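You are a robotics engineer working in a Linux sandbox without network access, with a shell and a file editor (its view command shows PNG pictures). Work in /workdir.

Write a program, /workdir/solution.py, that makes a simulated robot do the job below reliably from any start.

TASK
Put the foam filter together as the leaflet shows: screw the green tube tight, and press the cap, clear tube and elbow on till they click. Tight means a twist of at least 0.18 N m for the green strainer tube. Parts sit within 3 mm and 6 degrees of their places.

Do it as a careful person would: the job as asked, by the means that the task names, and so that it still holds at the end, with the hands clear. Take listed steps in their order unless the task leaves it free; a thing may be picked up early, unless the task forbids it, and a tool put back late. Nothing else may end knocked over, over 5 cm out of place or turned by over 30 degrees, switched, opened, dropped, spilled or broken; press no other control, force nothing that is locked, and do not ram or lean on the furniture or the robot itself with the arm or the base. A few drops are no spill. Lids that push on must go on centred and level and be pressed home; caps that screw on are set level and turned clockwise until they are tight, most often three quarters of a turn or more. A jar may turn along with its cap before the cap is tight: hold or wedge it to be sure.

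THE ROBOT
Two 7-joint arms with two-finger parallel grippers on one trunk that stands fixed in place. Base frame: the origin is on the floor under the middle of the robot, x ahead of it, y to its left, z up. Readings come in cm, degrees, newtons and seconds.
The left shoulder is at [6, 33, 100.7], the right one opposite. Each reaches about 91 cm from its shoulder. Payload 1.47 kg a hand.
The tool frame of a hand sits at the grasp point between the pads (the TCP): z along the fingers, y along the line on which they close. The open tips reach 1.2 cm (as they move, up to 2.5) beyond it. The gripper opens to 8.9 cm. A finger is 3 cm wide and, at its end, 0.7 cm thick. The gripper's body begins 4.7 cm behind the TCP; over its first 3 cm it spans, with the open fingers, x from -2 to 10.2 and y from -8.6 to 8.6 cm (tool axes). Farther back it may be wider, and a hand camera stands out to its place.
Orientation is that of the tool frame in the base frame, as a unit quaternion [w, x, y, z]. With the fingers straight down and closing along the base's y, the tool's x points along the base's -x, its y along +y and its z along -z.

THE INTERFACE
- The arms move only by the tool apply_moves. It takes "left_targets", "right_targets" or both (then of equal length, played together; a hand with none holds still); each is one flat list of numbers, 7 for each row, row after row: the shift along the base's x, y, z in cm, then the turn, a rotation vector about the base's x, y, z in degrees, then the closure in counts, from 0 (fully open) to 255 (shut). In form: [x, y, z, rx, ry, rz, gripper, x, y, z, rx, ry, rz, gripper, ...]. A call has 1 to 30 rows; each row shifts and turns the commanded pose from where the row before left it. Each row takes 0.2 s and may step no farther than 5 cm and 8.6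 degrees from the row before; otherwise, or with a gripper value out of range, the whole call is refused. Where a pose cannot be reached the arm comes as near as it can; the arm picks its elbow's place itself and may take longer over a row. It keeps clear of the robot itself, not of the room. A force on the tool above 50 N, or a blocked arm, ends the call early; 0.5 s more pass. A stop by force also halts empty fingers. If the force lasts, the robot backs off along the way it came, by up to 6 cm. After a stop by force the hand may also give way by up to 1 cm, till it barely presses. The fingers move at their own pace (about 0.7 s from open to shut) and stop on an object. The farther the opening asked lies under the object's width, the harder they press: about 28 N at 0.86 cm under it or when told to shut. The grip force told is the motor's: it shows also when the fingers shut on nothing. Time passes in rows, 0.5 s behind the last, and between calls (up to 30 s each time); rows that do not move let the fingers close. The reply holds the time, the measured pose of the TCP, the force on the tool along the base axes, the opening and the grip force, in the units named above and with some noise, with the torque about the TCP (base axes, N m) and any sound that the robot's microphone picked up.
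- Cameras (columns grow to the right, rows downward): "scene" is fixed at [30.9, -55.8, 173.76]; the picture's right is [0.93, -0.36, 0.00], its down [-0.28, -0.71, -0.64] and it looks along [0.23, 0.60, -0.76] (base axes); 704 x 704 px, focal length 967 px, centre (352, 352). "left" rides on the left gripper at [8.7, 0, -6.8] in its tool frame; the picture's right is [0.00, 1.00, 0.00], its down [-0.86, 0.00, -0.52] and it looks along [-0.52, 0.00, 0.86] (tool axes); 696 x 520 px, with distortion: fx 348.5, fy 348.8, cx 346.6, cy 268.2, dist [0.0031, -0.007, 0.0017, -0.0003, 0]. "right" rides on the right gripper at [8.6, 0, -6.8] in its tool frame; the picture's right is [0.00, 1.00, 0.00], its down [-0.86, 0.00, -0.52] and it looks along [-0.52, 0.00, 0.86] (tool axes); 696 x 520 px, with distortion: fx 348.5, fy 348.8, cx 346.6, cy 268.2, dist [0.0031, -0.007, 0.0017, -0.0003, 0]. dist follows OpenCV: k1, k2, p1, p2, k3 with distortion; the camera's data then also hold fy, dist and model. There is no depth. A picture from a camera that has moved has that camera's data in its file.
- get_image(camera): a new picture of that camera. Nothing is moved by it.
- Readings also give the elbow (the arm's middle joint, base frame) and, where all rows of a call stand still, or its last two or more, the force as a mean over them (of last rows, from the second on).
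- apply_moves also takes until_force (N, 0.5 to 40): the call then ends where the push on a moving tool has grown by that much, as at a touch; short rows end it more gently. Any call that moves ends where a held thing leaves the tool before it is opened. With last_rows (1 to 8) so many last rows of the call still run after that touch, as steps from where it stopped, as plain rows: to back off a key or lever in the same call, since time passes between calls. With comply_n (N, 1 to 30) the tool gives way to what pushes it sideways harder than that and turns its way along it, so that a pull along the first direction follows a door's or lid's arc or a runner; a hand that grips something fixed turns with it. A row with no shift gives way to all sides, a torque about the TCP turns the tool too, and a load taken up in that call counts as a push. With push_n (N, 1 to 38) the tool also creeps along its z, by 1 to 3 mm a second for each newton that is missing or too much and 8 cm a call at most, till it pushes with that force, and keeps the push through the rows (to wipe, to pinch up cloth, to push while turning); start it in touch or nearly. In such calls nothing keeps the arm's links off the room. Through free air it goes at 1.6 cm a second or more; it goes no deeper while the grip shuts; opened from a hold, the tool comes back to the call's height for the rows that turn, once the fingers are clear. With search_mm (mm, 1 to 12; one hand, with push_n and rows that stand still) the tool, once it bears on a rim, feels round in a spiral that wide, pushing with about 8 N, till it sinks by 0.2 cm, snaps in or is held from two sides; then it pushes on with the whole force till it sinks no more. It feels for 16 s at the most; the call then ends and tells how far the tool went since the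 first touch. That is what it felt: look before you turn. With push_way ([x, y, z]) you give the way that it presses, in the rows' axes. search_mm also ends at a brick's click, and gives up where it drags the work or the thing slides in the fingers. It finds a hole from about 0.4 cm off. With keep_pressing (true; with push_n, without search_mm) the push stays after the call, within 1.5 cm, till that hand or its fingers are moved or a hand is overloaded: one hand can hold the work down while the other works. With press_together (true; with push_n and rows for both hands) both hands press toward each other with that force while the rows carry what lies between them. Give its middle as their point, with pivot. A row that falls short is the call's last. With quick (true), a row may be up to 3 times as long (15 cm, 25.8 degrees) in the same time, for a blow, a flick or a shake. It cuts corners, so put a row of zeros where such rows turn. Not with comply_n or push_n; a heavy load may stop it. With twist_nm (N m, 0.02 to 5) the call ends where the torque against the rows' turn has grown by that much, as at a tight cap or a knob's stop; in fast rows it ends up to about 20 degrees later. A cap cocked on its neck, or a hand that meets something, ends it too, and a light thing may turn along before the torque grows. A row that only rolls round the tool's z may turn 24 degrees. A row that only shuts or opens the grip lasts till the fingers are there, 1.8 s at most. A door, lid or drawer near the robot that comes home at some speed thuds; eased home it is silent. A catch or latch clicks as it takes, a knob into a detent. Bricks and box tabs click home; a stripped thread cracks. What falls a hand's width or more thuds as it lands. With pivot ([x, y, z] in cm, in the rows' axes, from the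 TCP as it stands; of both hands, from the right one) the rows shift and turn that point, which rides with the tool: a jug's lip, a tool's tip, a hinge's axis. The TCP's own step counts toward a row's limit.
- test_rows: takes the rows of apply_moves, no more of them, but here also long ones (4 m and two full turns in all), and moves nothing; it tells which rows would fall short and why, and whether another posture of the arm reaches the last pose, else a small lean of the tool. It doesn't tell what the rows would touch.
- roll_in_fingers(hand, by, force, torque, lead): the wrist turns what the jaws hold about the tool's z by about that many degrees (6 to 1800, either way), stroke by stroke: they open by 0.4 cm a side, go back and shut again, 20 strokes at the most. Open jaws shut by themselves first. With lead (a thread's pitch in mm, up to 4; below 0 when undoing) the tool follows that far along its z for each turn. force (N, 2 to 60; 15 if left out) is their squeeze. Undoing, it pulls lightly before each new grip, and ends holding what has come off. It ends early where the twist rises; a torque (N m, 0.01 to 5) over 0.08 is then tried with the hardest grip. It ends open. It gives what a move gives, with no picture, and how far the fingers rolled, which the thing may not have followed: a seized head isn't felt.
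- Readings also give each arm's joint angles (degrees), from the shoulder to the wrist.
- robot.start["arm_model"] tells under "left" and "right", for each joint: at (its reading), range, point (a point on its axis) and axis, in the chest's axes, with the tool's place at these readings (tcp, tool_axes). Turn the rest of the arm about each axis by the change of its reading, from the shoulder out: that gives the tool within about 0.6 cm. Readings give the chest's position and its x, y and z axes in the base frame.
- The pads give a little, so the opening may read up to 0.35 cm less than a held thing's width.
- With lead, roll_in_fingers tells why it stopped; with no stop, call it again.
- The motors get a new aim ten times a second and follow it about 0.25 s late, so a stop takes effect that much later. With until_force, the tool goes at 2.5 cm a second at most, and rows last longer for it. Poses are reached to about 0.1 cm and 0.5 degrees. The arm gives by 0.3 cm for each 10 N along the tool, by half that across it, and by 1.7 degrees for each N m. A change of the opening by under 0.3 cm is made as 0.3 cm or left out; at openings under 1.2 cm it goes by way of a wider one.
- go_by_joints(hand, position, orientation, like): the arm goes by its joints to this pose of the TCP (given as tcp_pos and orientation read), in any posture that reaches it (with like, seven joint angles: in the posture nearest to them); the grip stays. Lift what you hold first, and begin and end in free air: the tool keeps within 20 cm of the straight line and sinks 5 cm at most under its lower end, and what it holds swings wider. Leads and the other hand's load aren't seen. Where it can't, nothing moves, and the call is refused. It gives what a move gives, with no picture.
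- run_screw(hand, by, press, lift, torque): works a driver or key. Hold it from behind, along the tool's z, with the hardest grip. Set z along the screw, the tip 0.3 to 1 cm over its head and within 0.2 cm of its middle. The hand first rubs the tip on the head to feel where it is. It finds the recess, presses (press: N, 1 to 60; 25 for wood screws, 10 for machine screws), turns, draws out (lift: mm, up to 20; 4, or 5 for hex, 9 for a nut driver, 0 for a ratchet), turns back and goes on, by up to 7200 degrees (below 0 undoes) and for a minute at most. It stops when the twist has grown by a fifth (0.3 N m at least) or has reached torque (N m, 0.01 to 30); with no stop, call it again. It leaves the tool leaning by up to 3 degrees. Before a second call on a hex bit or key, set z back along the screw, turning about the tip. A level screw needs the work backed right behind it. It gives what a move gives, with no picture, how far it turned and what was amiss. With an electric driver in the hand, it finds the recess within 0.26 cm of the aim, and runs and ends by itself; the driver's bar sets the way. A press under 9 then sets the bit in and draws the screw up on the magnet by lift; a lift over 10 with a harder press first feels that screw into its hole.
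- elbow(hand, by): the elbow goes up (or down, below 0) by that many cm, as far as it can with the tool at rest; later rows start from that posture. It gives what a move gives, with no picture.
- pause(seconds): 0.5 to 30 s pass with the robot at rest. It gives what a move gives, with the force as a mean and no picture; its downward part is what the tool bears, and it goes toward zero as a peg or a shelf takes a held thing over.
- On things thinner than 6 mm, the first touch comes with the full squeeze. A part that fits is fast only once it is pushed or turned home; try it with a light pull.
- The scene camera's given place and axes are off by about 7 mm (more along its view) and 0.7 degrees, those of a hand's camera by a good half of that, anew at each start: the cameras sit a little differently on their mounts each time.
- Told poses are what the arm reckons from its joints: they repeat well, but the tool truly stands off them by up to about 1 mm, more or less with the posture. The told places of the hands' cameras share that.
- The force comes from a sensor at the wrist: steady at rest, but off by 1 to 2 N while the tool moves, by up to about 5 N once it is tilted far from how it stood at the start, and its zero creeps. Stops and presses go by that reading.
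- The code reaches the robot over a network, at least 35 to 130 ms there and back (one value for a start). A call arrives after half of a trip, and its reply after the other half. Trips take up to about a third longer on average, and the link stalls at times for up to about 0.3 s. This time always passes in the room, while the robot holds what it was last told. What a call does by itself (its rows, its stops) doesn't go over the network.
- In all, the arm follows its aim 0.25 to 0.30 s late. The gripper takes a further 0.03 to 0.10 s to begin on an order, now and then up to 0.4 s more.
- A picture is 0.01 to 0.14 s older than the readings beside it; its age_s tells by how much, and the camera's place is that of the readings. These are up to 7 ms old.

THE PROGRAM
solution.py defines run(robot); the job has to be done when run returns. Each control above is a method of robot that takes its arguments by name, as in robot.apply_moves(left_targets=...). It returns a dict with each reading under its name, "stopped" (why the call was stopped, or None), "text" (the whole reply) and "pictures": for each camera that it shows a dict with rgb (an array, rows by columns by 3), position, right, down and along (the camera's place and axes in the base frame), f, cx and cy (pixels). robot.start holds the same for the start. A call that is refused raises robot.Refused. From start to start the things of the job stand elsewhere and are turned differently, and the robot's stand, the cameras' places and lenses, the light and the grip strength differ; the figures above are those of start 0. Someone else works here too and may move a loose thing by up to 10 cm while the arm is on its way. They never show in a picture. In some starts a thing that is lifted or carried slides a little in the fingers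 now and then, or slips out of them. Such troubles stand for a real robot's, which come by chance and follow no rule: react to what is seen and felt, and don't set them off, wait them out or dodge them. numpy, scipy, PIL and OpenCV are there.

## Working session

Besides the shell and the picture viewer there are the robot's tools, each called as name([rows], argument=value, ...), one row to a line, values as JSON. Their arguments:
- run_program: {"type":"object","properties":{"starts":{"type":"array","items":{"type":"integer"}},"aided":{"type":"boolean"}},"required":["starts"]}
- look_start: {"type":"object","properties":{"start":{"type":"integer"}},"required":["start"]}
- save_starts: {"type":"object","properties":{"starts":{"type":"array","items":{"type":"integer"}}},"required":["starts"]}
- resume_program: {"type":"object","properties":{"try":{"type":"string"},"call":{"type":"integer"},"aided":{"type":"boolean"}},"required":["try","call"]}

Start 0 reads:
clock: 0.0
left_tcp_pos: [40.66, 22.07, 110.14]
left_orientation: [0.0, 0.001, 1.0, -0.001]
left_contact_force: [0.0, 0.0, 0.0]
left_moment: [0.0, 0.0, 0.0]
left_finger_gap: 8.87
left_finger_force: 0.0
left_joint angles: [78.6, -34.3, -43.3, 115.3, -22.7, 90.9, -139.8]
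left_elbow: [6.91, 46.79, 127.1]
right_tcp_pos: [39.9, -54.29, 104.96]
right_orientation: [0.0, 0.0, 1.0, 0.0]
right_contact_force: [0.0, 0.0, 0.0]
right_moment: [0.0, 0.0, 0.0]
right_finger_gap: 8.87
right_finger_force: 0.0
right_joint angles: [-49.2, -15.9, 14.9, 119.2, 4.2, 76.3, 144.2]
right_elbow: [5.0, -29.69, 130.3]
chest position: [-0.0, 0.0, 100.71]
chest axes: [[1.0, -0.0002, 0.0], [0.0002, 1.0, 0.0], [0.0, 0.0, 1.0]]
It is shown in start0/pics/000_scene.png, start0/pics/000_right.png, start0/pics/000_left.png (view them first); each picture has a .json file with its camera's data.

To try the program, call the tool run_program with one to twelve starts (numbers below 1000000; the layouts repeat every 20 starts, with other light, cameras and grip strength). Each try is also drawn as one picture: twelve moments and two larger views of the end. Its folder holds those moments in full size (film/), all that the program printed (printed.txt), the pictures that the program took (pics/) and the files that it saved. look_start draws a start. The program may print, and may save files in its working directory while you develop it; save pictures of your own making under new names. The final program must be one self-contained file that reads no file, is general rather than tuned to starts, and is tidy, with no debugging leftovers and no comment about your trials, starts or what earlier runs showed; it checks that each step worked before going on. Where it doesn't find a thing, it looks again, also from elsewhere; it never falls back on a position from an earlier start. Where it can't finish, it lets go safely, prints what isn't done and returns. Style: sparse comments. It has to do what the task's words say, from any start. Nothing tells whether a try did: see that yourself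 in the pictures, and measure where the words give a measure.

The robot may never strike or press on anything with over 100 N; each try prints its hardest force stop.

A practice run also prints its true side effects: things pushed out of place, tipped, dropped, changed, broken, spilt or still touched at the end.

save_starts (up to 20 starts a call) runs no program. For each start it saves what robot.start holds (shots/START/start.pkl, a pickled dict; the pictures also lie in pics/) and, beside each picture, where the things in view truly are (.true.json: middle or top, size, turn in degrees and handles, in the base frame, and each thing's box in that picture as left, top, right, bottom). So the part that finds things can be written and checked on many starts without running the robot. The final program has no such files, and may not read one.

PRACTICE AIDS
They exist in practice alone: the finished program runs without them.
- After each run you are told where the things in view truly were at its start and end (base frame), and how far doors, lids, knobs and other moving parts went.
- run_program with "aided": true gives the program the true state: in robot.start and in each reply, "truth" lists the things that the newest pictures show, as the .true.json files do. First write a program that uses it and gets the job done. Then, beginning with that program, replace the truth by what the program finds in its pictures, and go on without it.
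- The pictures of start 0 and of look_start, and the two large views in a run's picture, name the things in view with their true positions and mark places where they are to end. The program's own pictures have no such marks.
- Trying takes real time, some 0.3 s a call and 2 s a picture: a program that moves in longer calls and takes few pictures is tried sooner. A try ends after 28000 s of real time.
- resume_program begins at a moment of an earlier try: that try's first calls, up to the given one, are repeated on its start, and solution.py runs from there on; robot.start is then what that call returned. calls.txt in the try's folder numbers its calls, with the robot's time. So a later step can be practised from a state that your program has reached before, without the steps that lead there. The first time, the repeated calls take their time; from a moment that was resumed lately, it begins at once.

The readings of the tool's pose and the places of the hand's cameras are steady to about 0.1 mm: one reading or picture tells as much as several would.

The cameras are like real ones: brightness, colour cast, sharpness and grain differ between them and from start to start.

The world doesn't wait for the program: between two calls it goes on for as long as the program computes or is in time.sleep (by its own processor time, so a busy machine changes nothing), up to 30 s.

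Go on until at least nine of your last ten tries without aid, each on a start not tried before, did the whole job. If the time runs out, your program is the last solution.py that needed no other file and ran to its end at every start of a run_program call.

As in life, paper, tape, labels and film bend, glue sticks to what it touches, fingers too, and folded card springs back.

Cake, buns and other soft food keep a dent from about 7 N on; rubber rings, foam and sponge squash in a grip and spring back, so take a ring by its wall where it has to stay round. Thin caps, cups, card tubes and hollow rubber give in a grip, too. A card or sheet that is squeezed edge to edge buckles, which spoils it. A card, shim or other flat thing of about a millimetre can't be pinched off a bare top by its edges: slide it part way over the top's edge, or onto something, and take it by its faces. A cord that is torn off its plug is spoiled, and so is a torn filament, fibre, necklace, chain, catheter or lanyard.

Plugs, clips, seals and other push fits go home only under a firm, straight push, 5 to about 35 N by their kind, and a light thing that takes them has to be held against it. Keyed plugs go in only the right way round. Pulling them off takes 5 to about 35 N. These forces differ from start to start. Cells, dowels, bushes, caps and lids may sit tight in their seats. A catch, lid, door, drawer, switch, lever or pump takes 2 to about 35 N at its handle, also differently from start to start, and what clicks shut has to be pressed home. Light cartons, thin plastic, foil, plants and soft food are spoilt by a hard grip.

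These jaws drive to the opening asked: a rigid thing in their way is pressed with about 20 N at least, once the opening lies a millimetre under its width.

```bash
cd /workdir; ls -laR . | head -60; cat start0/pics/*.json; nproc; free -g; python3 -c "import cv2,scipy,numpy;print(cv2.__version__,scipy.__version__,numpy.__version__)"
```

```text
.:
total 16
drwxr-xr-x  4 agent agent 4096 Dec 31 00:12 .
drwxr-xr-x 22 root  root  4096 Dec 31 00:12 ..
drwxr-xr-x  2 agent agent 4096 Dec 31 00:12 pics
drwxr-xr-x  3 agent agent 4096 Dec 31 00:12 start0

./pics:
total 8
drwxr-xr-x 2 agent agent 4096 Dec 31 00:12 .
drwxr-xr-x 4 agent agent 4096 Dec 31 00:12 ..

./start0:
total 12
drwxr-xr-x 3 agent agent 4096 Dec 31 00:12 .
drwxr-xr-x 4 agent agent 4096 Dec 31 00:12 ..
drwxr-xr-x 2 agent agent 4096 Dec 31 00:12 pics

./start0/pics:
total 1796
drwxr-xr-x 2 agent agent   4096 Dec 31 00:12 .
drwxr-xr-x 3 agent agent   4096 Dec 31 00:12 ..
-rw-r--r-- 1 agent agent    271 Jan  1  1970 000_left.json
-rw-r--r-- 1 agent agent 441896 Jan  1  1970 000_left.png
-rw-r--r-- 1 agent agent    273 Jan  1  1970 000_right.json
-rw-r--r-- 1 agent agent 483742 Jan  1  1970 000_right.png
-rw-r--r-- 1 agent agent    194 Jan  1  1970 000_scene.json
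-rw-r--r-- 1 agent agent 888761 Jan  1  1970 000_scene.png
{"position": [31.93, 22.17, 117.0], "right": [0.0009, 1.0, -0.0007], "down": [0.8556, -0.0004, 0.5176], "along": [0.5176, -0.0011, -0.8556], "f": 348.5, "cx": 346.6, "cy": 268.2, "fy": 348.8, "dist": [0.0031, -0.007, 0.0017, -0.0003, 0], "model": "radial", "age_s": 0.11}{"position": [31.21, -54.33, 111.72], "right": [-0.0004, 1.0, 0.0011], "down": [0.8562, -0.0002, 0.5166], "along": [0.5166, 0.0011, -0.8562], "f": 348.5, "cx": 346.6, "cy": 268.2, "fy": 348.8, "dist": [0.0031, -0.007, 0.0017, -0.0003, 0], "model": "radial", "age_s": 0.099}{"position": [30.9, -55.8, 173.76], "right": [0.932, -0.3625, 0.0], "down": [-0.2771, -0.7122, -0.6449], "along": [0.2338, 0.6011, -0.7642], "f": 967.1, "cx": 352.0, "cy": 352.0, "age_s": 0.118}2
               total        used        free      shared  buff/cache   available
Mem:               3           0           3           0           0           3
Swap:              0           0           0
4.12.0 1.16.1 2.3.5
```

View /workdir/start0/pics/000_scene.png

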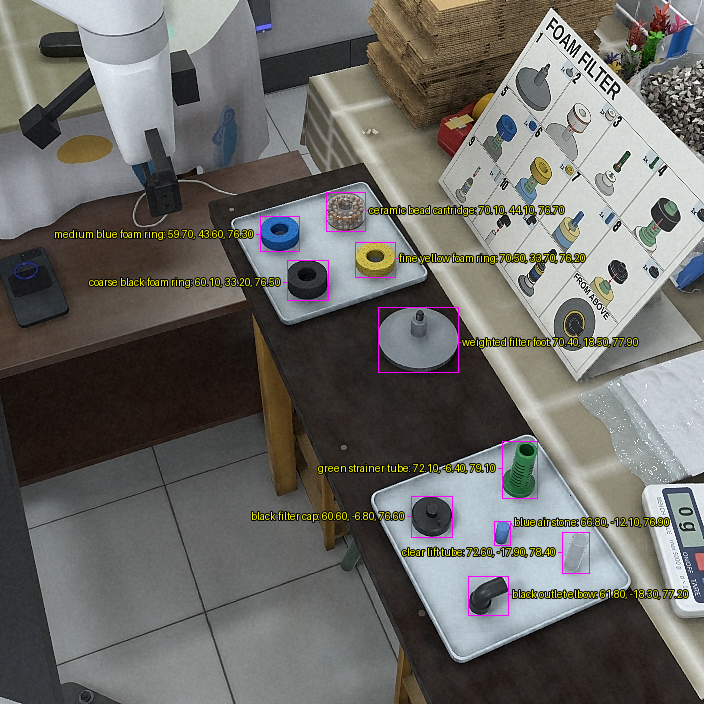

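View /workdir/start0/pics/000_right.png

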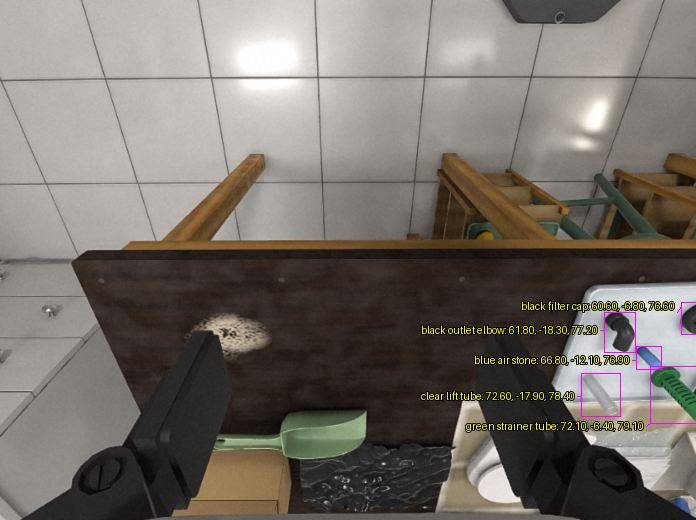

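View /workdir/start0/pics/000_left.png

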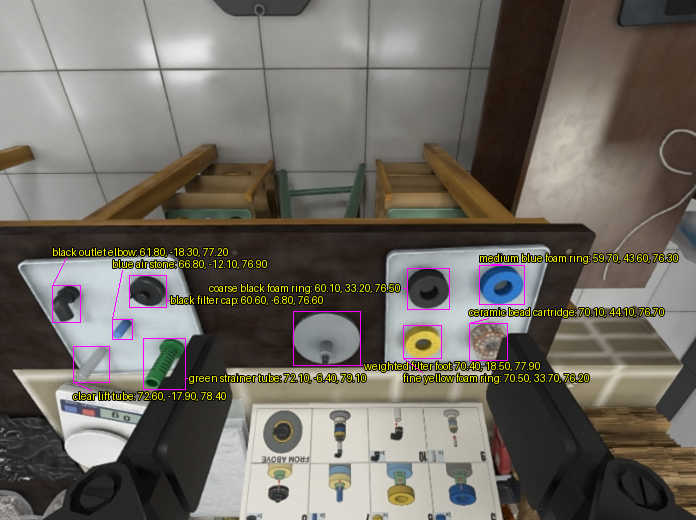

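save_starts(starts=[0,1,2,3,4,5,6,7,8,9,10,11,12,13,14,15,16,17,18,19])

```text
shots/0: start.pkl, pics/000_scene.true.json, pics/000_right.true.json, pics/000_left.true.json
shots/1: start.pkl, pics/000_scene.true.json, pics/000_right.true.json, pics/000_left.true.json
shots/2: start.pkl, pics/000_scene.true.json, pics/000_right.true.json, pics/000_left.true.json
shots/3: start.pkl, pics/000_scene.true.json, pics/000_right.true.json, pics/000_left.true.json
shots/4: start.pkl, pics/000_scene.true.json, pics/000_right.true.json, pics/000_left.true.json
shots/5: start.pkl, pics/000_scene.true.json, pics/000_right.true.json, pics/000_left.true.json
shots/6: start.pkl, pics/000_scene.true.json, pics/000_right.true.json, pics/000_left.true.json
shots/7: start.pkl, pics/000_scene.true.json, pics/000_right.true.json, pics/000_left.true.json
shots/8: start.pkl, pics/000_scene.true.json, pics/000_right.true.json, pics/000_left.true.json
shots/9: start.pkl, pics/000_scene.true.json, pics/000_right.true.json, pics/000_left.true.json
shots/10: start.pkl, pics/000_scene.true.json, pics/000_right.true.json, pics/000_left.true.json
shots/11: start.pkl, pics/000_scene.true.json, pics/000_right.true.json, pics/000_left.true.json
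shots/12: start.pkl, pics/000_scene.true.json, pics/000_right.true.json, pics/000_left.true.json
shots/13: start.pkl, pics/000_scene.true.json, pics/000_right.true.json, pics/000_left.true.json
shots/14: start.pkl, pics/000_scene.true.json, pics/000_right.true.json, pics/000_left.true.json
shots/15: start.pkl, pics/000_scene.true.json, pics/000_right.true.json, pics/000_left.true.json
shots/16: start.pkl, pics/000_scene.true.json, pics/000_right.true.json, pics/000_left.true.json
shots/17: start.pkl, pics/000_scene.true.json, pics/000_right.true.json, pics/000_left.true.json
shots/18: start.pkl, pics/000_scene.true.json, pics/000_right.true.json, pics/000_left.true.json
shots/19: start.pkl, pics/000_scene.true.json, pics/000_right.true.json, pics/000_left.true.json
```

```bash
cd /workdir; python3 -c "
from PIL import Image
im=Image.open('start0/pics/000_scene.png').crop((420,0,704,400)).resize((1136,1600),Image.LANCZOS); im.save('/tmp/a.png')"
```

```text
(no output)
```

View /tmp/a.png

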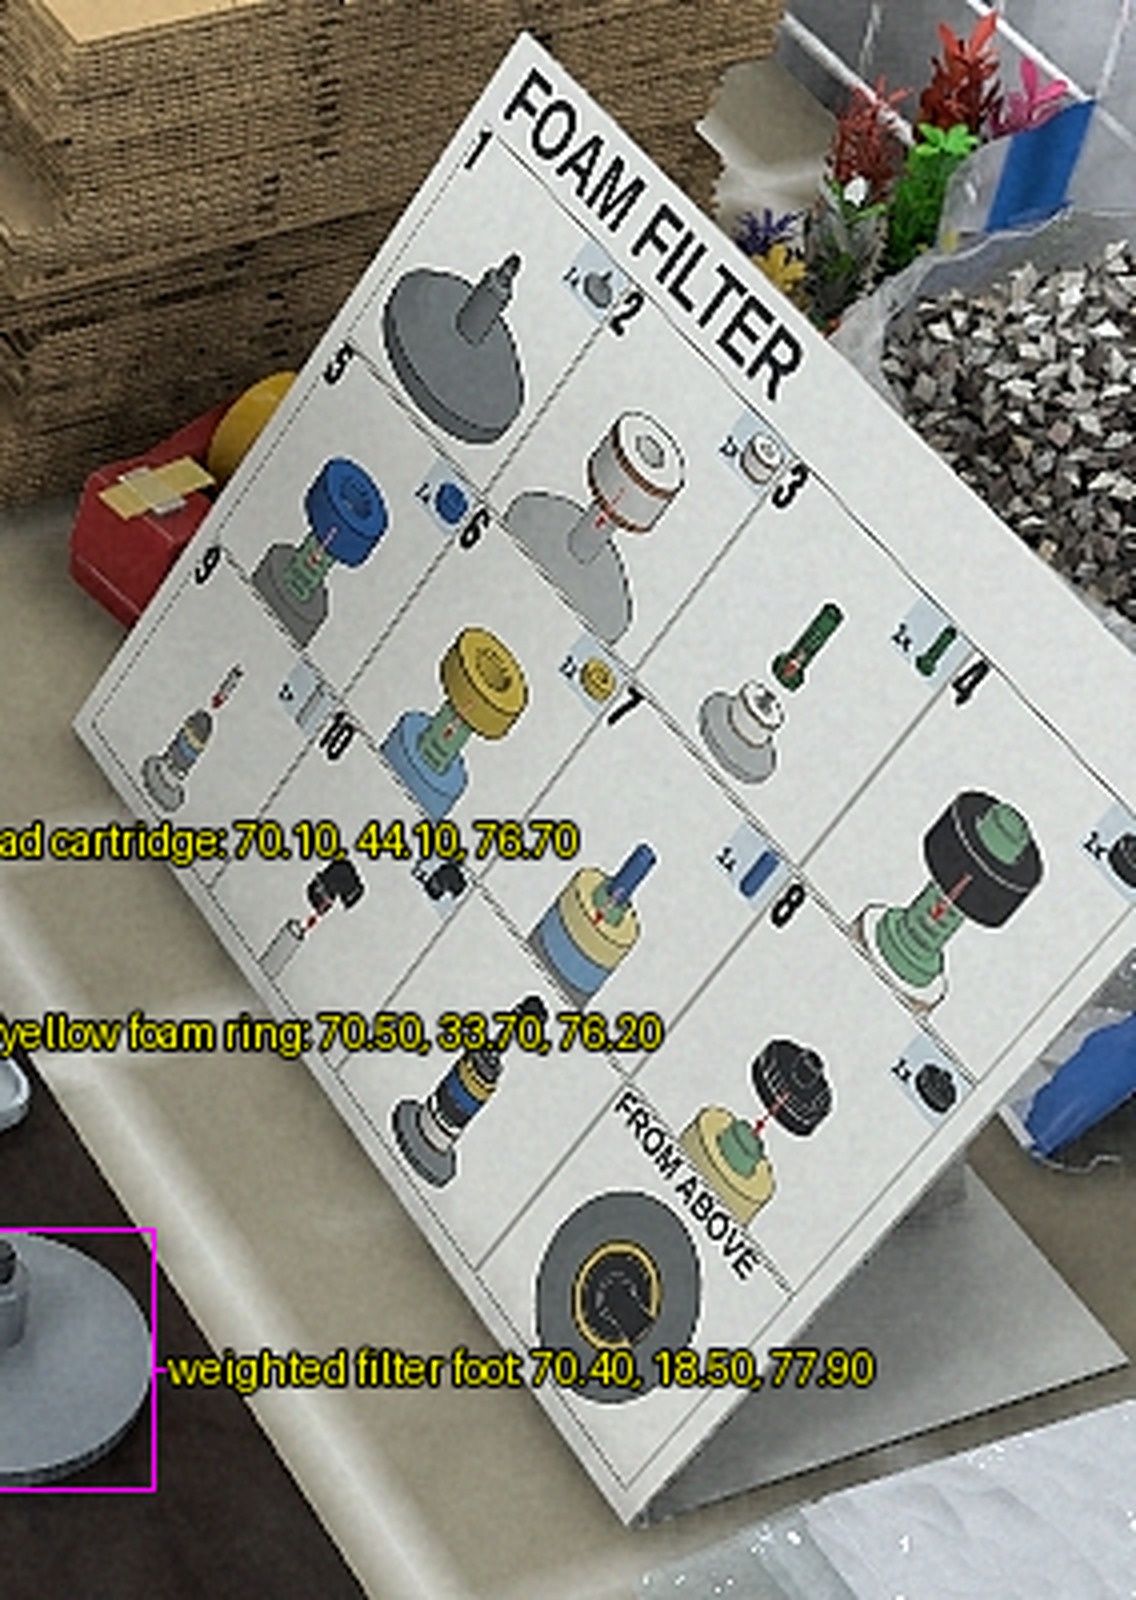

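```bash
cd /workdir; cat shots/0/pics/000_scene.true.json; echo; ls shots/0 shots/0/pics; python3 -c "
import pickle
s=pickle.load(open('shots/0/start.pkl','rb'))
for k,v in s.items():
    if k=='pictures':
        for c,p in v.items(): print(c,{a:(b if a!='rgb' else b.shape) for a,b in p.items()})
    else: print(k,repr(v))
"
python3 -c "
from PIL import Image
for g in range(0,20,4):
    M=Image.new('RGB',(1408,1408))
    for i in range(4):
        M.paste(Image.open(f'shots/{g+i}/pics/000_scene.png'),((i%2)*704,(i//2)*704))
    M.save(f'/tmp/m{g}.png')
"
```

```text
{"time_s": 0.0, "things": [{"name": "weighted filter foot", "centre": [70.4, 18.5, 77.9], "size": [10.6, 10.6, 5.8], "yaw": 20.0, "tilt": 0, "foot_top_z": [75.0, 80.8], "box": [378, 307, 458, 372]}, {"name": "ceramic bead cartridge", "centre": [70.1, 44.1, 76.7], "size": [5.6, 5.5, 2.6], "yaw": -88.0, "tilt": 0, "foot_top_z": [75.4, 78.0], "box": [326, 192, 365, 231]}, {"name": "coarse black foam ring", "centre": [60.1, 33.2, 76.5], "size": [5.6, 5.5, 2.2], "yaw": -88.0, "tilt": 0, "foot_top_z": [75.4, 77.6], "box": [287, 260, 328, 300]}, {"name": "medium blue foam ring", "centre": [59.7, 43.6, 76.3], "size": [5.6, 5.5, 1.8], "yaw": -88.0, "tilt": 0, "foot_top_z": [75.4, 77.2], "box": [260, 216, 299, 251]}, {"name": "fine yellow foam ring", "centre": [70.5, 33.7, 76.2], "size": [5.6, 5.5, 1.6], "yaw": -88.0, "tilt": 0, "foot_top_z": [75.4, 77.0], "box": [355, 242, 395, 277]}, {"name": "blue air stone", "centre": [66.8, -12.1, 76.9], "size": [1.4, 1.4, 3.0], "yaw": -88.0, "tilt": 0, "foot_top_z": [75.4, 78.4], "box": [494, 521, 510, 545]}, {"name": "green strainer tube", "centre": [72.1, -6.4, 79.1], "size": [3.8, 3.8, 7.4], "yaw": -88.0, "tilt": 0, "foot_top_z": [75.4, 82.8], "box": [502, 441, 537, 498]},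 {"name": "black filter cap", "centre": [60.6, -6.8, 76.6], "size": [4.6, 4.6, 2.4], "yaw": -88.0, "tilt": 0, "foot_top_z": [75.4, 77.8], "box": [411, 496, 452, 537]}, {"name": "clear lift tube", "centre": [72.6, -17.9, 78.4], "size": [1.8, 1.8, 6.0], "yaw": -88.0, "tilt": 0, "foot_top_z": [75.4, 81.4], "box": [562, 532, 589, 573]}, {"name": "black outlet elbow", "centre": [61.8, -18.3, 77.2], "size": [3.8, 2.4, 3.7], "yaw": 2.0, "tilt": 0, "foot_top_z": [75.4, 79.1], "box": [468, 576, 508, 615]}]}
shots/0:
pics
start.pkl

shots/0/pics:
000_left.json
000_left.png
000_left.true.json
000_right.json
000_right.png
000_right.true.json
000_scene.json
000_scene.png
000_scene.true.json
stopped None
text 'clock: 0.0\nleft_tcp_pos: [40.66, 22.07, 110.14]\nleft_orientation: [0.0, 0.001, 1.0, -0.001]\nleft_contact_force: [0.0, 0.0, 0.0]\nleft_moment: [0.0, 0.0, 0.0]\nleft_finger_gap: 8.87\nleft_finger_force: 0.0\nleft_joint angles: [78.6, -34.3, -43.3, 115.3, -22.7, 90.9, -139.8]\nleft_elbow: [6.91, 46.79, 127.1]\nright_tcp_pos: [39.9, -54.29, 104.96]\nright_orientation: [0.0, 0.0, 1.0, 0.0]\nright_contact_force: [0.0, 0.0, 0.0]\nright_moment: [0.0, 0.0, 0.0]\nright_finger_gap: 8.87\nright_finger_force: 0.0\nright_joint angles: [-49.2, -15.9, 14.9, 119.2, 4.2, 76.3, 144.2]\nright_elbow: [5.0, -29.69, 130.3]\nchest position: [-0.0, 0.0, 100.71]\nchest axes: [[1.0, -0.0002, 0.0], [0.0002, 1.0, 0.0], [0.0, 0.0, 1.0]]'
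clock 0.0
left_tcp_pos [40.66, 22.07, 110.14]
left_orientation [0.0, 0.001, 1.0, -0.001]
left_contact_force [0.0, 0.0, 0.0]
left_moment [0.0, 0.0, 0.0]
left_finger_gap 8.87
left_finger_force 0.0
left_joint angles [78.6, -34.3, -43.3, 115.3, -22.7, 90.9, -139.8]
left_elbow [6.91, 46.79, 127.1]
right_tcp_pos [39.9, -54.29, 104.96]
right_orientation [0.0, 0.0, 1.0, 0.0]
right_contact_force [0.0, 0.0, 0.0]
right_moment [0.0, 0.0, 0.0]
right_finger_gap 8.87
right_finger_force 0.0
right_joint angles [-49.2, -15.9, 14.9, 119.2, 4.2, 76.3, 144.2]
right_elbow [5.0, -29.69, 130.3]
chest position [-0.0, 0.0, 100.71]
chest axes [[1.0, -0.0002, 0.0], [0.0002, 1.0, 0.0], [0.0, 0.0, 1.0]]
scene {'position': array([ 30.9 , -55.8 , 173.76]), 'right': array([ 0.932 , -0.3625,  0.    ]), 'down': array([-0.2771, -0.7122, -0.6449]), 'along': array([ 0.2338,  0.6011, -0.7642]), 'f': 967.1, 'cx': 352.0, 'cy': 352.0, 'age_s': 0.118, 'rgb': (704, 704, 3)}
right {'position': array([ 31.21, -54.33, 111.72]), 'right': array([-4.0e-04,  1.0e+00,  1.1e-03]), 'down': array([ 8.562e-01, -2.000e-04,  5.166e-01]), 'along': array([ 0.5166,  0.0011, -0.8562]), 'f': 348.5, 'cx': 346.6, 'cy': 268.2, 'fy': 348.8, 'dist': array([ 0.0031, -0.007 ,  0.0017, -0.0003,  0.    ]), 'model': 'radial', 'age_s': 0.099, 'rgb': (520, 696, 3)}
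left {'position': array([ 31.93,  22.17, 117.  ]), 'right': array([ 9.e-04,  1.e+00, -7.e-04]), 'down': array([ 8.556e-01, -4.000e-04,  5.176e-01]), 'along': array([ 0.5176, -0.0011, -0.8556]), 'f': 348.5, 'cx': 346.6, 'cy': 268.2, 'fy': 348.8, 'dist': array([ 0.0031, -0.007 ,  0.0017, -0.0003,  0.    ]), 'model': 'radial', 'age_s': 0.11, 'rgb': (520, 696, 3)}
arm_model {'left': {'at': [78.57, -34.31, -43.26, 115.34, -22.7, 90.92, -139.79], 'range': [[-175.0, 175.0], [-116.0, 118.0], [-175.0, 175.0], [-3.0, 181.0], [-175.0, 175.0], [-95.0, 178.0], [-175.0, 175.0]], 'point': [[6.0, 33.0, 0.0], [6.0, 33.0, 0.0], [2.73, 49.19, 24.2], [6.88, 46.81, 26.36], [34.84, 27.03, 34.11], [34.84, 27.03, 34.11], [40.65, 22.1, 24.42]], 'axis': [[0.0, 0.0, -1.0], [0.9802, 0.1983, 0.0], [0.1117, -0.5525, -0.826], [0.6016, 0.6992, -0.3863], [-0.7627, 0.6465, -0.0176], [0.6466, 0.7628, -0.0004], [-0.0009, 0.0013, 1.0]], 'slides': [False, False, False, False, False, False, False], 'tcp': [40.66, 22.08, 9.44], 'tool_axes': [[-1.0, 0.0014, -0.0009], [0.0014, 1.0, -0.0013], [0.0009, -0.0013, -1.0]]}, 'right': {'at': [-49.18, -15.88, 14.87, 119.16, 4.15, 76.27, 144.15], 'range': [[-175.0, 175.0], [-116.0, 118.0], [-175.0, 175.0], [-3.0, 181.0], [-175.0, 175.0], [-95.0, 178.0], [-175.0, 175.0]], 'point': [[6.0, -33.0, 0.0], [6.0, -33.0, 0.0], [0.76, -26.93, 28.18], [4.97, -29.75, 29.57], [33.76, -49.85, 28.94], [33.76, -49.85, 28.94], [39.92, -54.29, 19.23]], 'axis': [[0.0, 0.0, 1.0], [0.7567, 0.6537, 0.0], [-0.1789, 0.207, 0.9618], [0.57, 0.8186, -0.0702], [0.7875, -0.5687, -0.2377], [0.5855, 0.8107, 0.0002], [-0.0002, 0.0004, -1.0]], 'slides': [False, False, False, False, False, False, False], 'tcp': [39.91, -54.29, 4.25], 'tool_axes': [[-1.0, -0.0002, 0.0002], [-0.0002, 1.0, 0.0004], [-0.0002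, 0.0004, -1.0]]}}
```

View /tmp/m0.png

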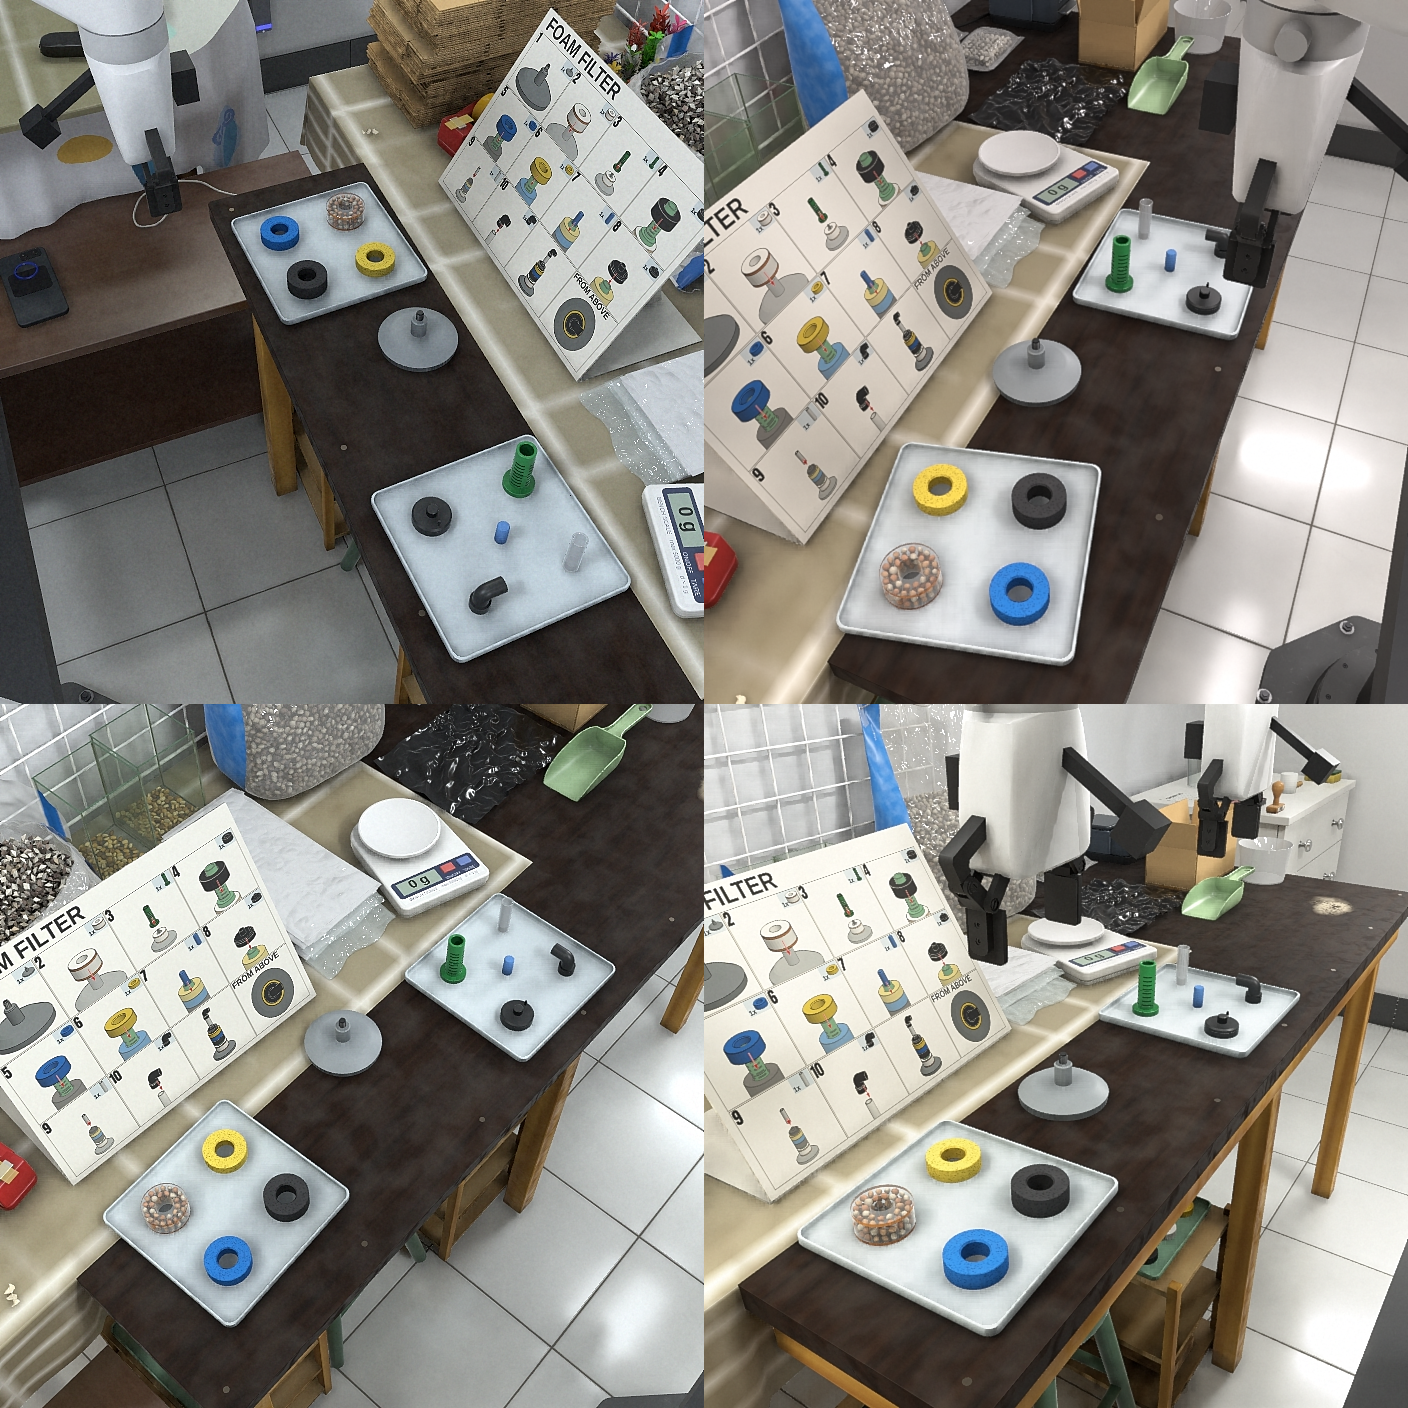

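View /tmp/m4.png

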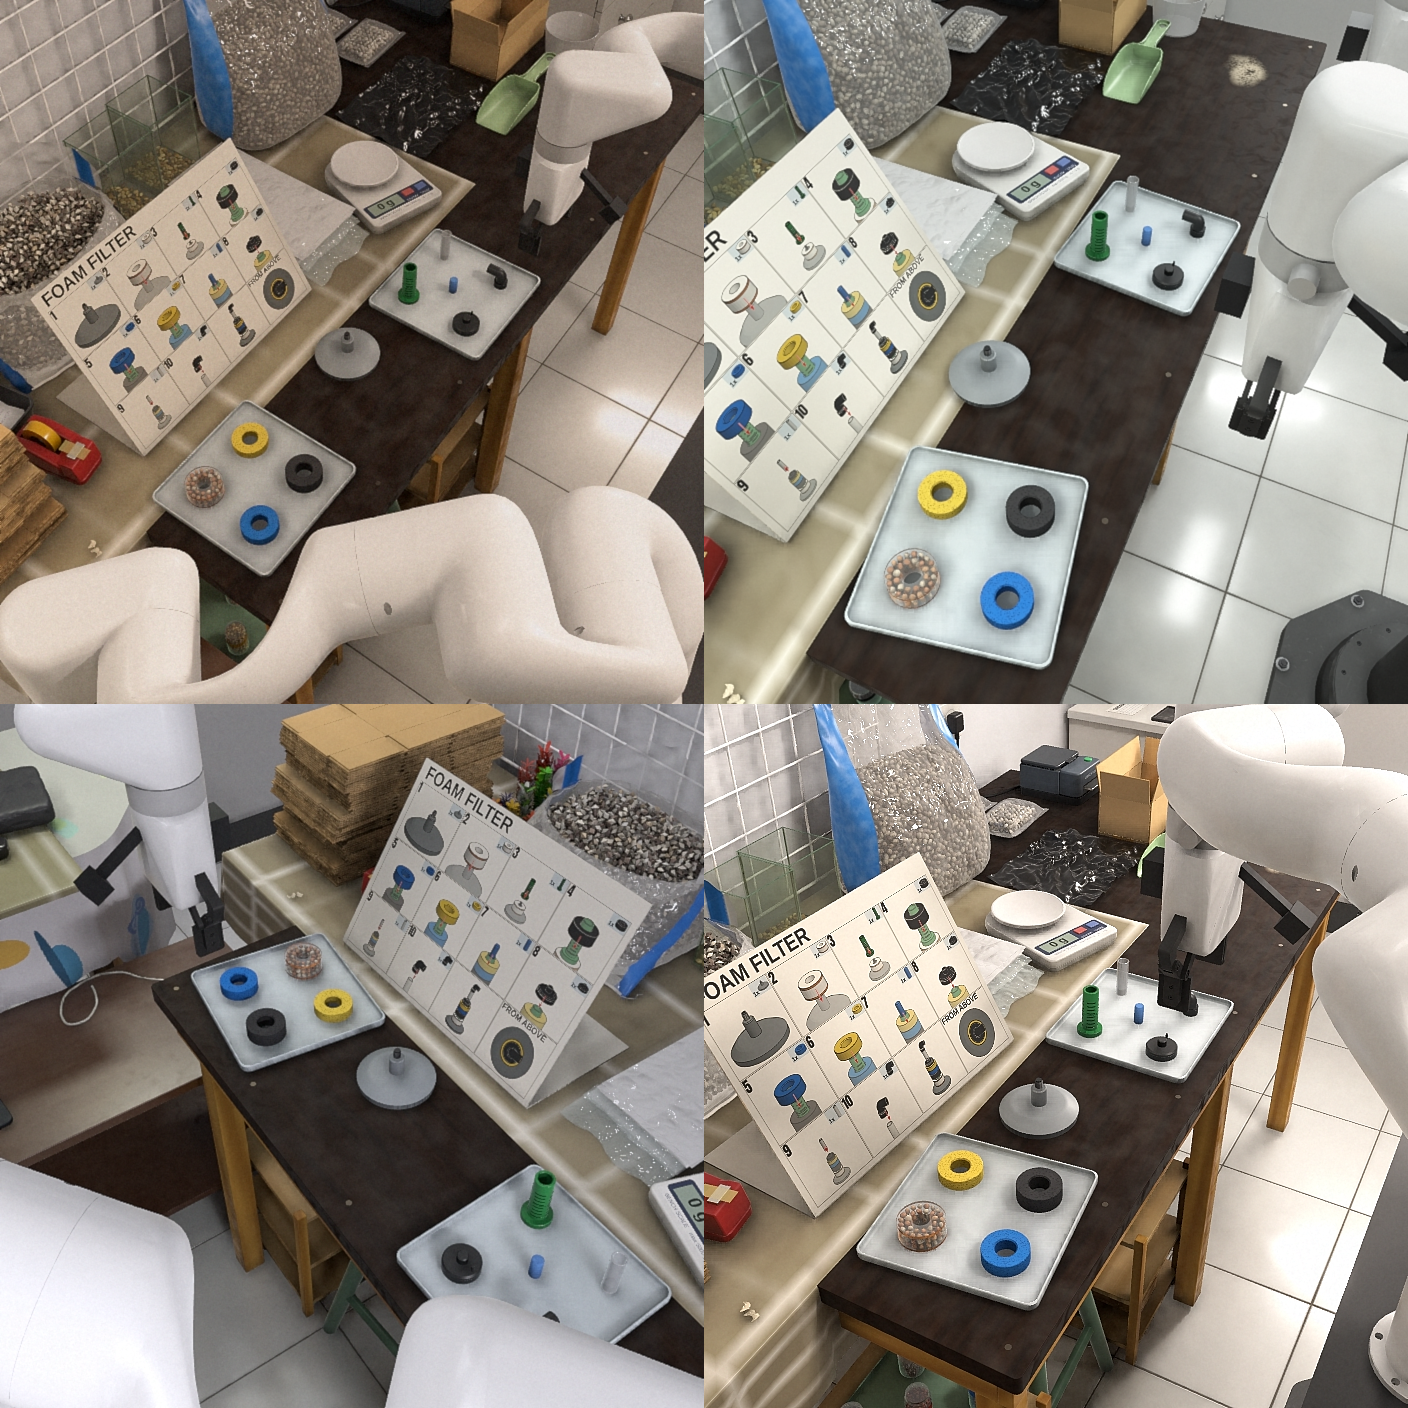

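```bash
cd /workdir; python3 -c "
import json,pickle,numpy as np
for i in range(20):
    T={}
    for c in ['scene','left','right']:
        for t in json.load(open(f'shots/{i}/pics/000_{c}.true.json'))['things']: T[t['name']]=t
    s=pickle.load(open(f'shots/{i}/start.pkl','rb'))
    print(i,'L',s['left_tcp_pos'],s['left_orientation'],'R',s['right_tcp_pos'],s['right_orientation'],'chest',s['chest position'],'cam',s['pictures']['scene']['position'],s['pictures']['scene']['f'], s['pictures']['left']['f'])
    print('    ',' | '.join(f\"{k.split()[-2][:4]}{k.split()[0][:2]} {t['centre'][0]},{t['centre'][1]} z{t['foot_top_z'][0]} y{t['yaw']:.0f}\" for k,t in T.items()))
"
python3 -c "
from PIL import Image
M=Image.new('RGB',(5*400,3*400))
for i in range(8,20):
    M.paste(Image.open(f'shots/{i}/pics/000_scene.png').resize((400,400),Image.LANCZOS),(((i-8)%4)*400,((i-8)//4)*400))
M.crop((0,0,1600,1200)).save('/tmp/m.png')
"
```

```text
0 L [40.66, 22.07, 110.14] [0.0, 0.001, 1.0, -0.001] R [39.9, -54.29, 104.96] [0.0, 0.0, 1.0, 0.0] chest [-0.0, 0.0, 100.71] cam [ 30.9  -55.8  173.76] 967.1 348.5
     filtwe 70.4,18.5 z75.0 y20 | beadce 70.1,44.1 z75.4 y-88 | foamco 60.1,33.2 z75.4 y-88 | foamme 59.7,43.6 z75.4 y-88 | foamfi 70.5,33.7 z75.4 y-88 | airbl 66.8,-12.1 z75.4 y-88 | stragr 72.1,-6.4 z75.4 y-88 | filtbl 60.6,-6.8 z75.4 y-88 | liftcl 72.6,-17.9 z75.4 y-88 | outlbl 61.8,-18.3 z75.4 y2
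1 L [36.18, 14.97, 108.73] [0.0, 0.0, 1.0, 0.0] R [37.16, -12.52, 109.74] [0.0, 0.001, 1.0, 0.0] chest [-0.01, 0.0, 100.69] cam [ 29.97  66.72 144.93] 807.2 348.5
     filtwe 59.8,5.7 z75.0 y152 | beadce 59.3,35.9 z75.4 y-76 | foamco 51.7,23.3 z75.4 y-76 | foamme 49.2,33.4 z75.4 y-76 | foamfi 61.8,25.8 z75.4 y-76 | airbl 51.1,-19.4 z75.4 y-88 | stragr 56.4,-13.7 z75.4 y-88 | filtbl 44.9,-14.2 z75.4 y-88 | liftcl 56.8,-25.2 z75.4 y-88 | outlbl 46.0,-25.6 z75.4 y2 | fittfi 50.6,-19.5 z75.0 y-88 | foamfo 55.5,29.6 z75.0 y-76
2 L [35.81, 59.75, 109.15] [-0.001, 0.003, 1.0, 0.0] R [34.81, -60.8, 108.24] [0.0, 0.0, 1.0, 0.001] chest [-0.01, 0.01, 100.71] cam [ 25.1   53.86 184.19] 962.9 348.5
     filtwe 76.5,-0.4 z75.0 y-106 | beadce 75.6,32.6 z75.4 y-87 | foamco 65.7,21.7 z75.4 y-87 | foamme 65.2,32.1 z75.4 y-87 | foamfi 76.1,22.2 z75.4 y-87 | airbl 67.2,-25.1 z75.4 y-91 | stragr 72.8,-19.7 z75.4 y-91 | filtbl 61.3,-19.5 z75.4 y-91 | liftcl 72.6,-31.2 z75.4 y-91 | outlbl 61.8,-31.0 z75.4 y-1
3 L [45.5, 35.62, 104.15] [0.0, 0.001, 1.0, 0.001] R [46.02, -4.88, 102.44] [0.0, 0.0, 1.0, 0.0] chest [0.01, -0.01, 100.71] cam [ 12.36  81.83 124.89] 787.0 348.5Traceback (most recent call last):
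  File "<string>", line 9, in <module>
    print('    ',' | '.join(f"{k.split()[-2][:4]}{k.split()[0][:2]} {t['centre'][0]},{t['centre'][1]} z{t['foot_top_z'][0]} y{t['yaw']:.0f}" for k,t in T.items()))
                 ~~~~~~~~~~^^^^^^^^^^^^^^^^^^^^^^^^^^^^^^^^^^^^^^^^^^^^^^^^^^^^^^^^^^^^^^^^^^^^^^^^^^^^^^^^^^^^^^^^^^^^^^^^^^^^^^^^^^^^^^^^^^^^^^^^^^^^^^^^^^^^^^^
  File "<string>", line 9, in <genexpr>
    print('    ',' | '.join(f"{k.split()[-2][:4]}{k.split()[0][:2]} {t['centre'][0]},{t['centre'][1]} z{t['foot_top_z'][0]} y{t['yaw']:.0f}" for k,t in T.items()))
                                                                                                        ~^^^^^^^^^^^^^^
KeyError: 'foot_top_z'
```

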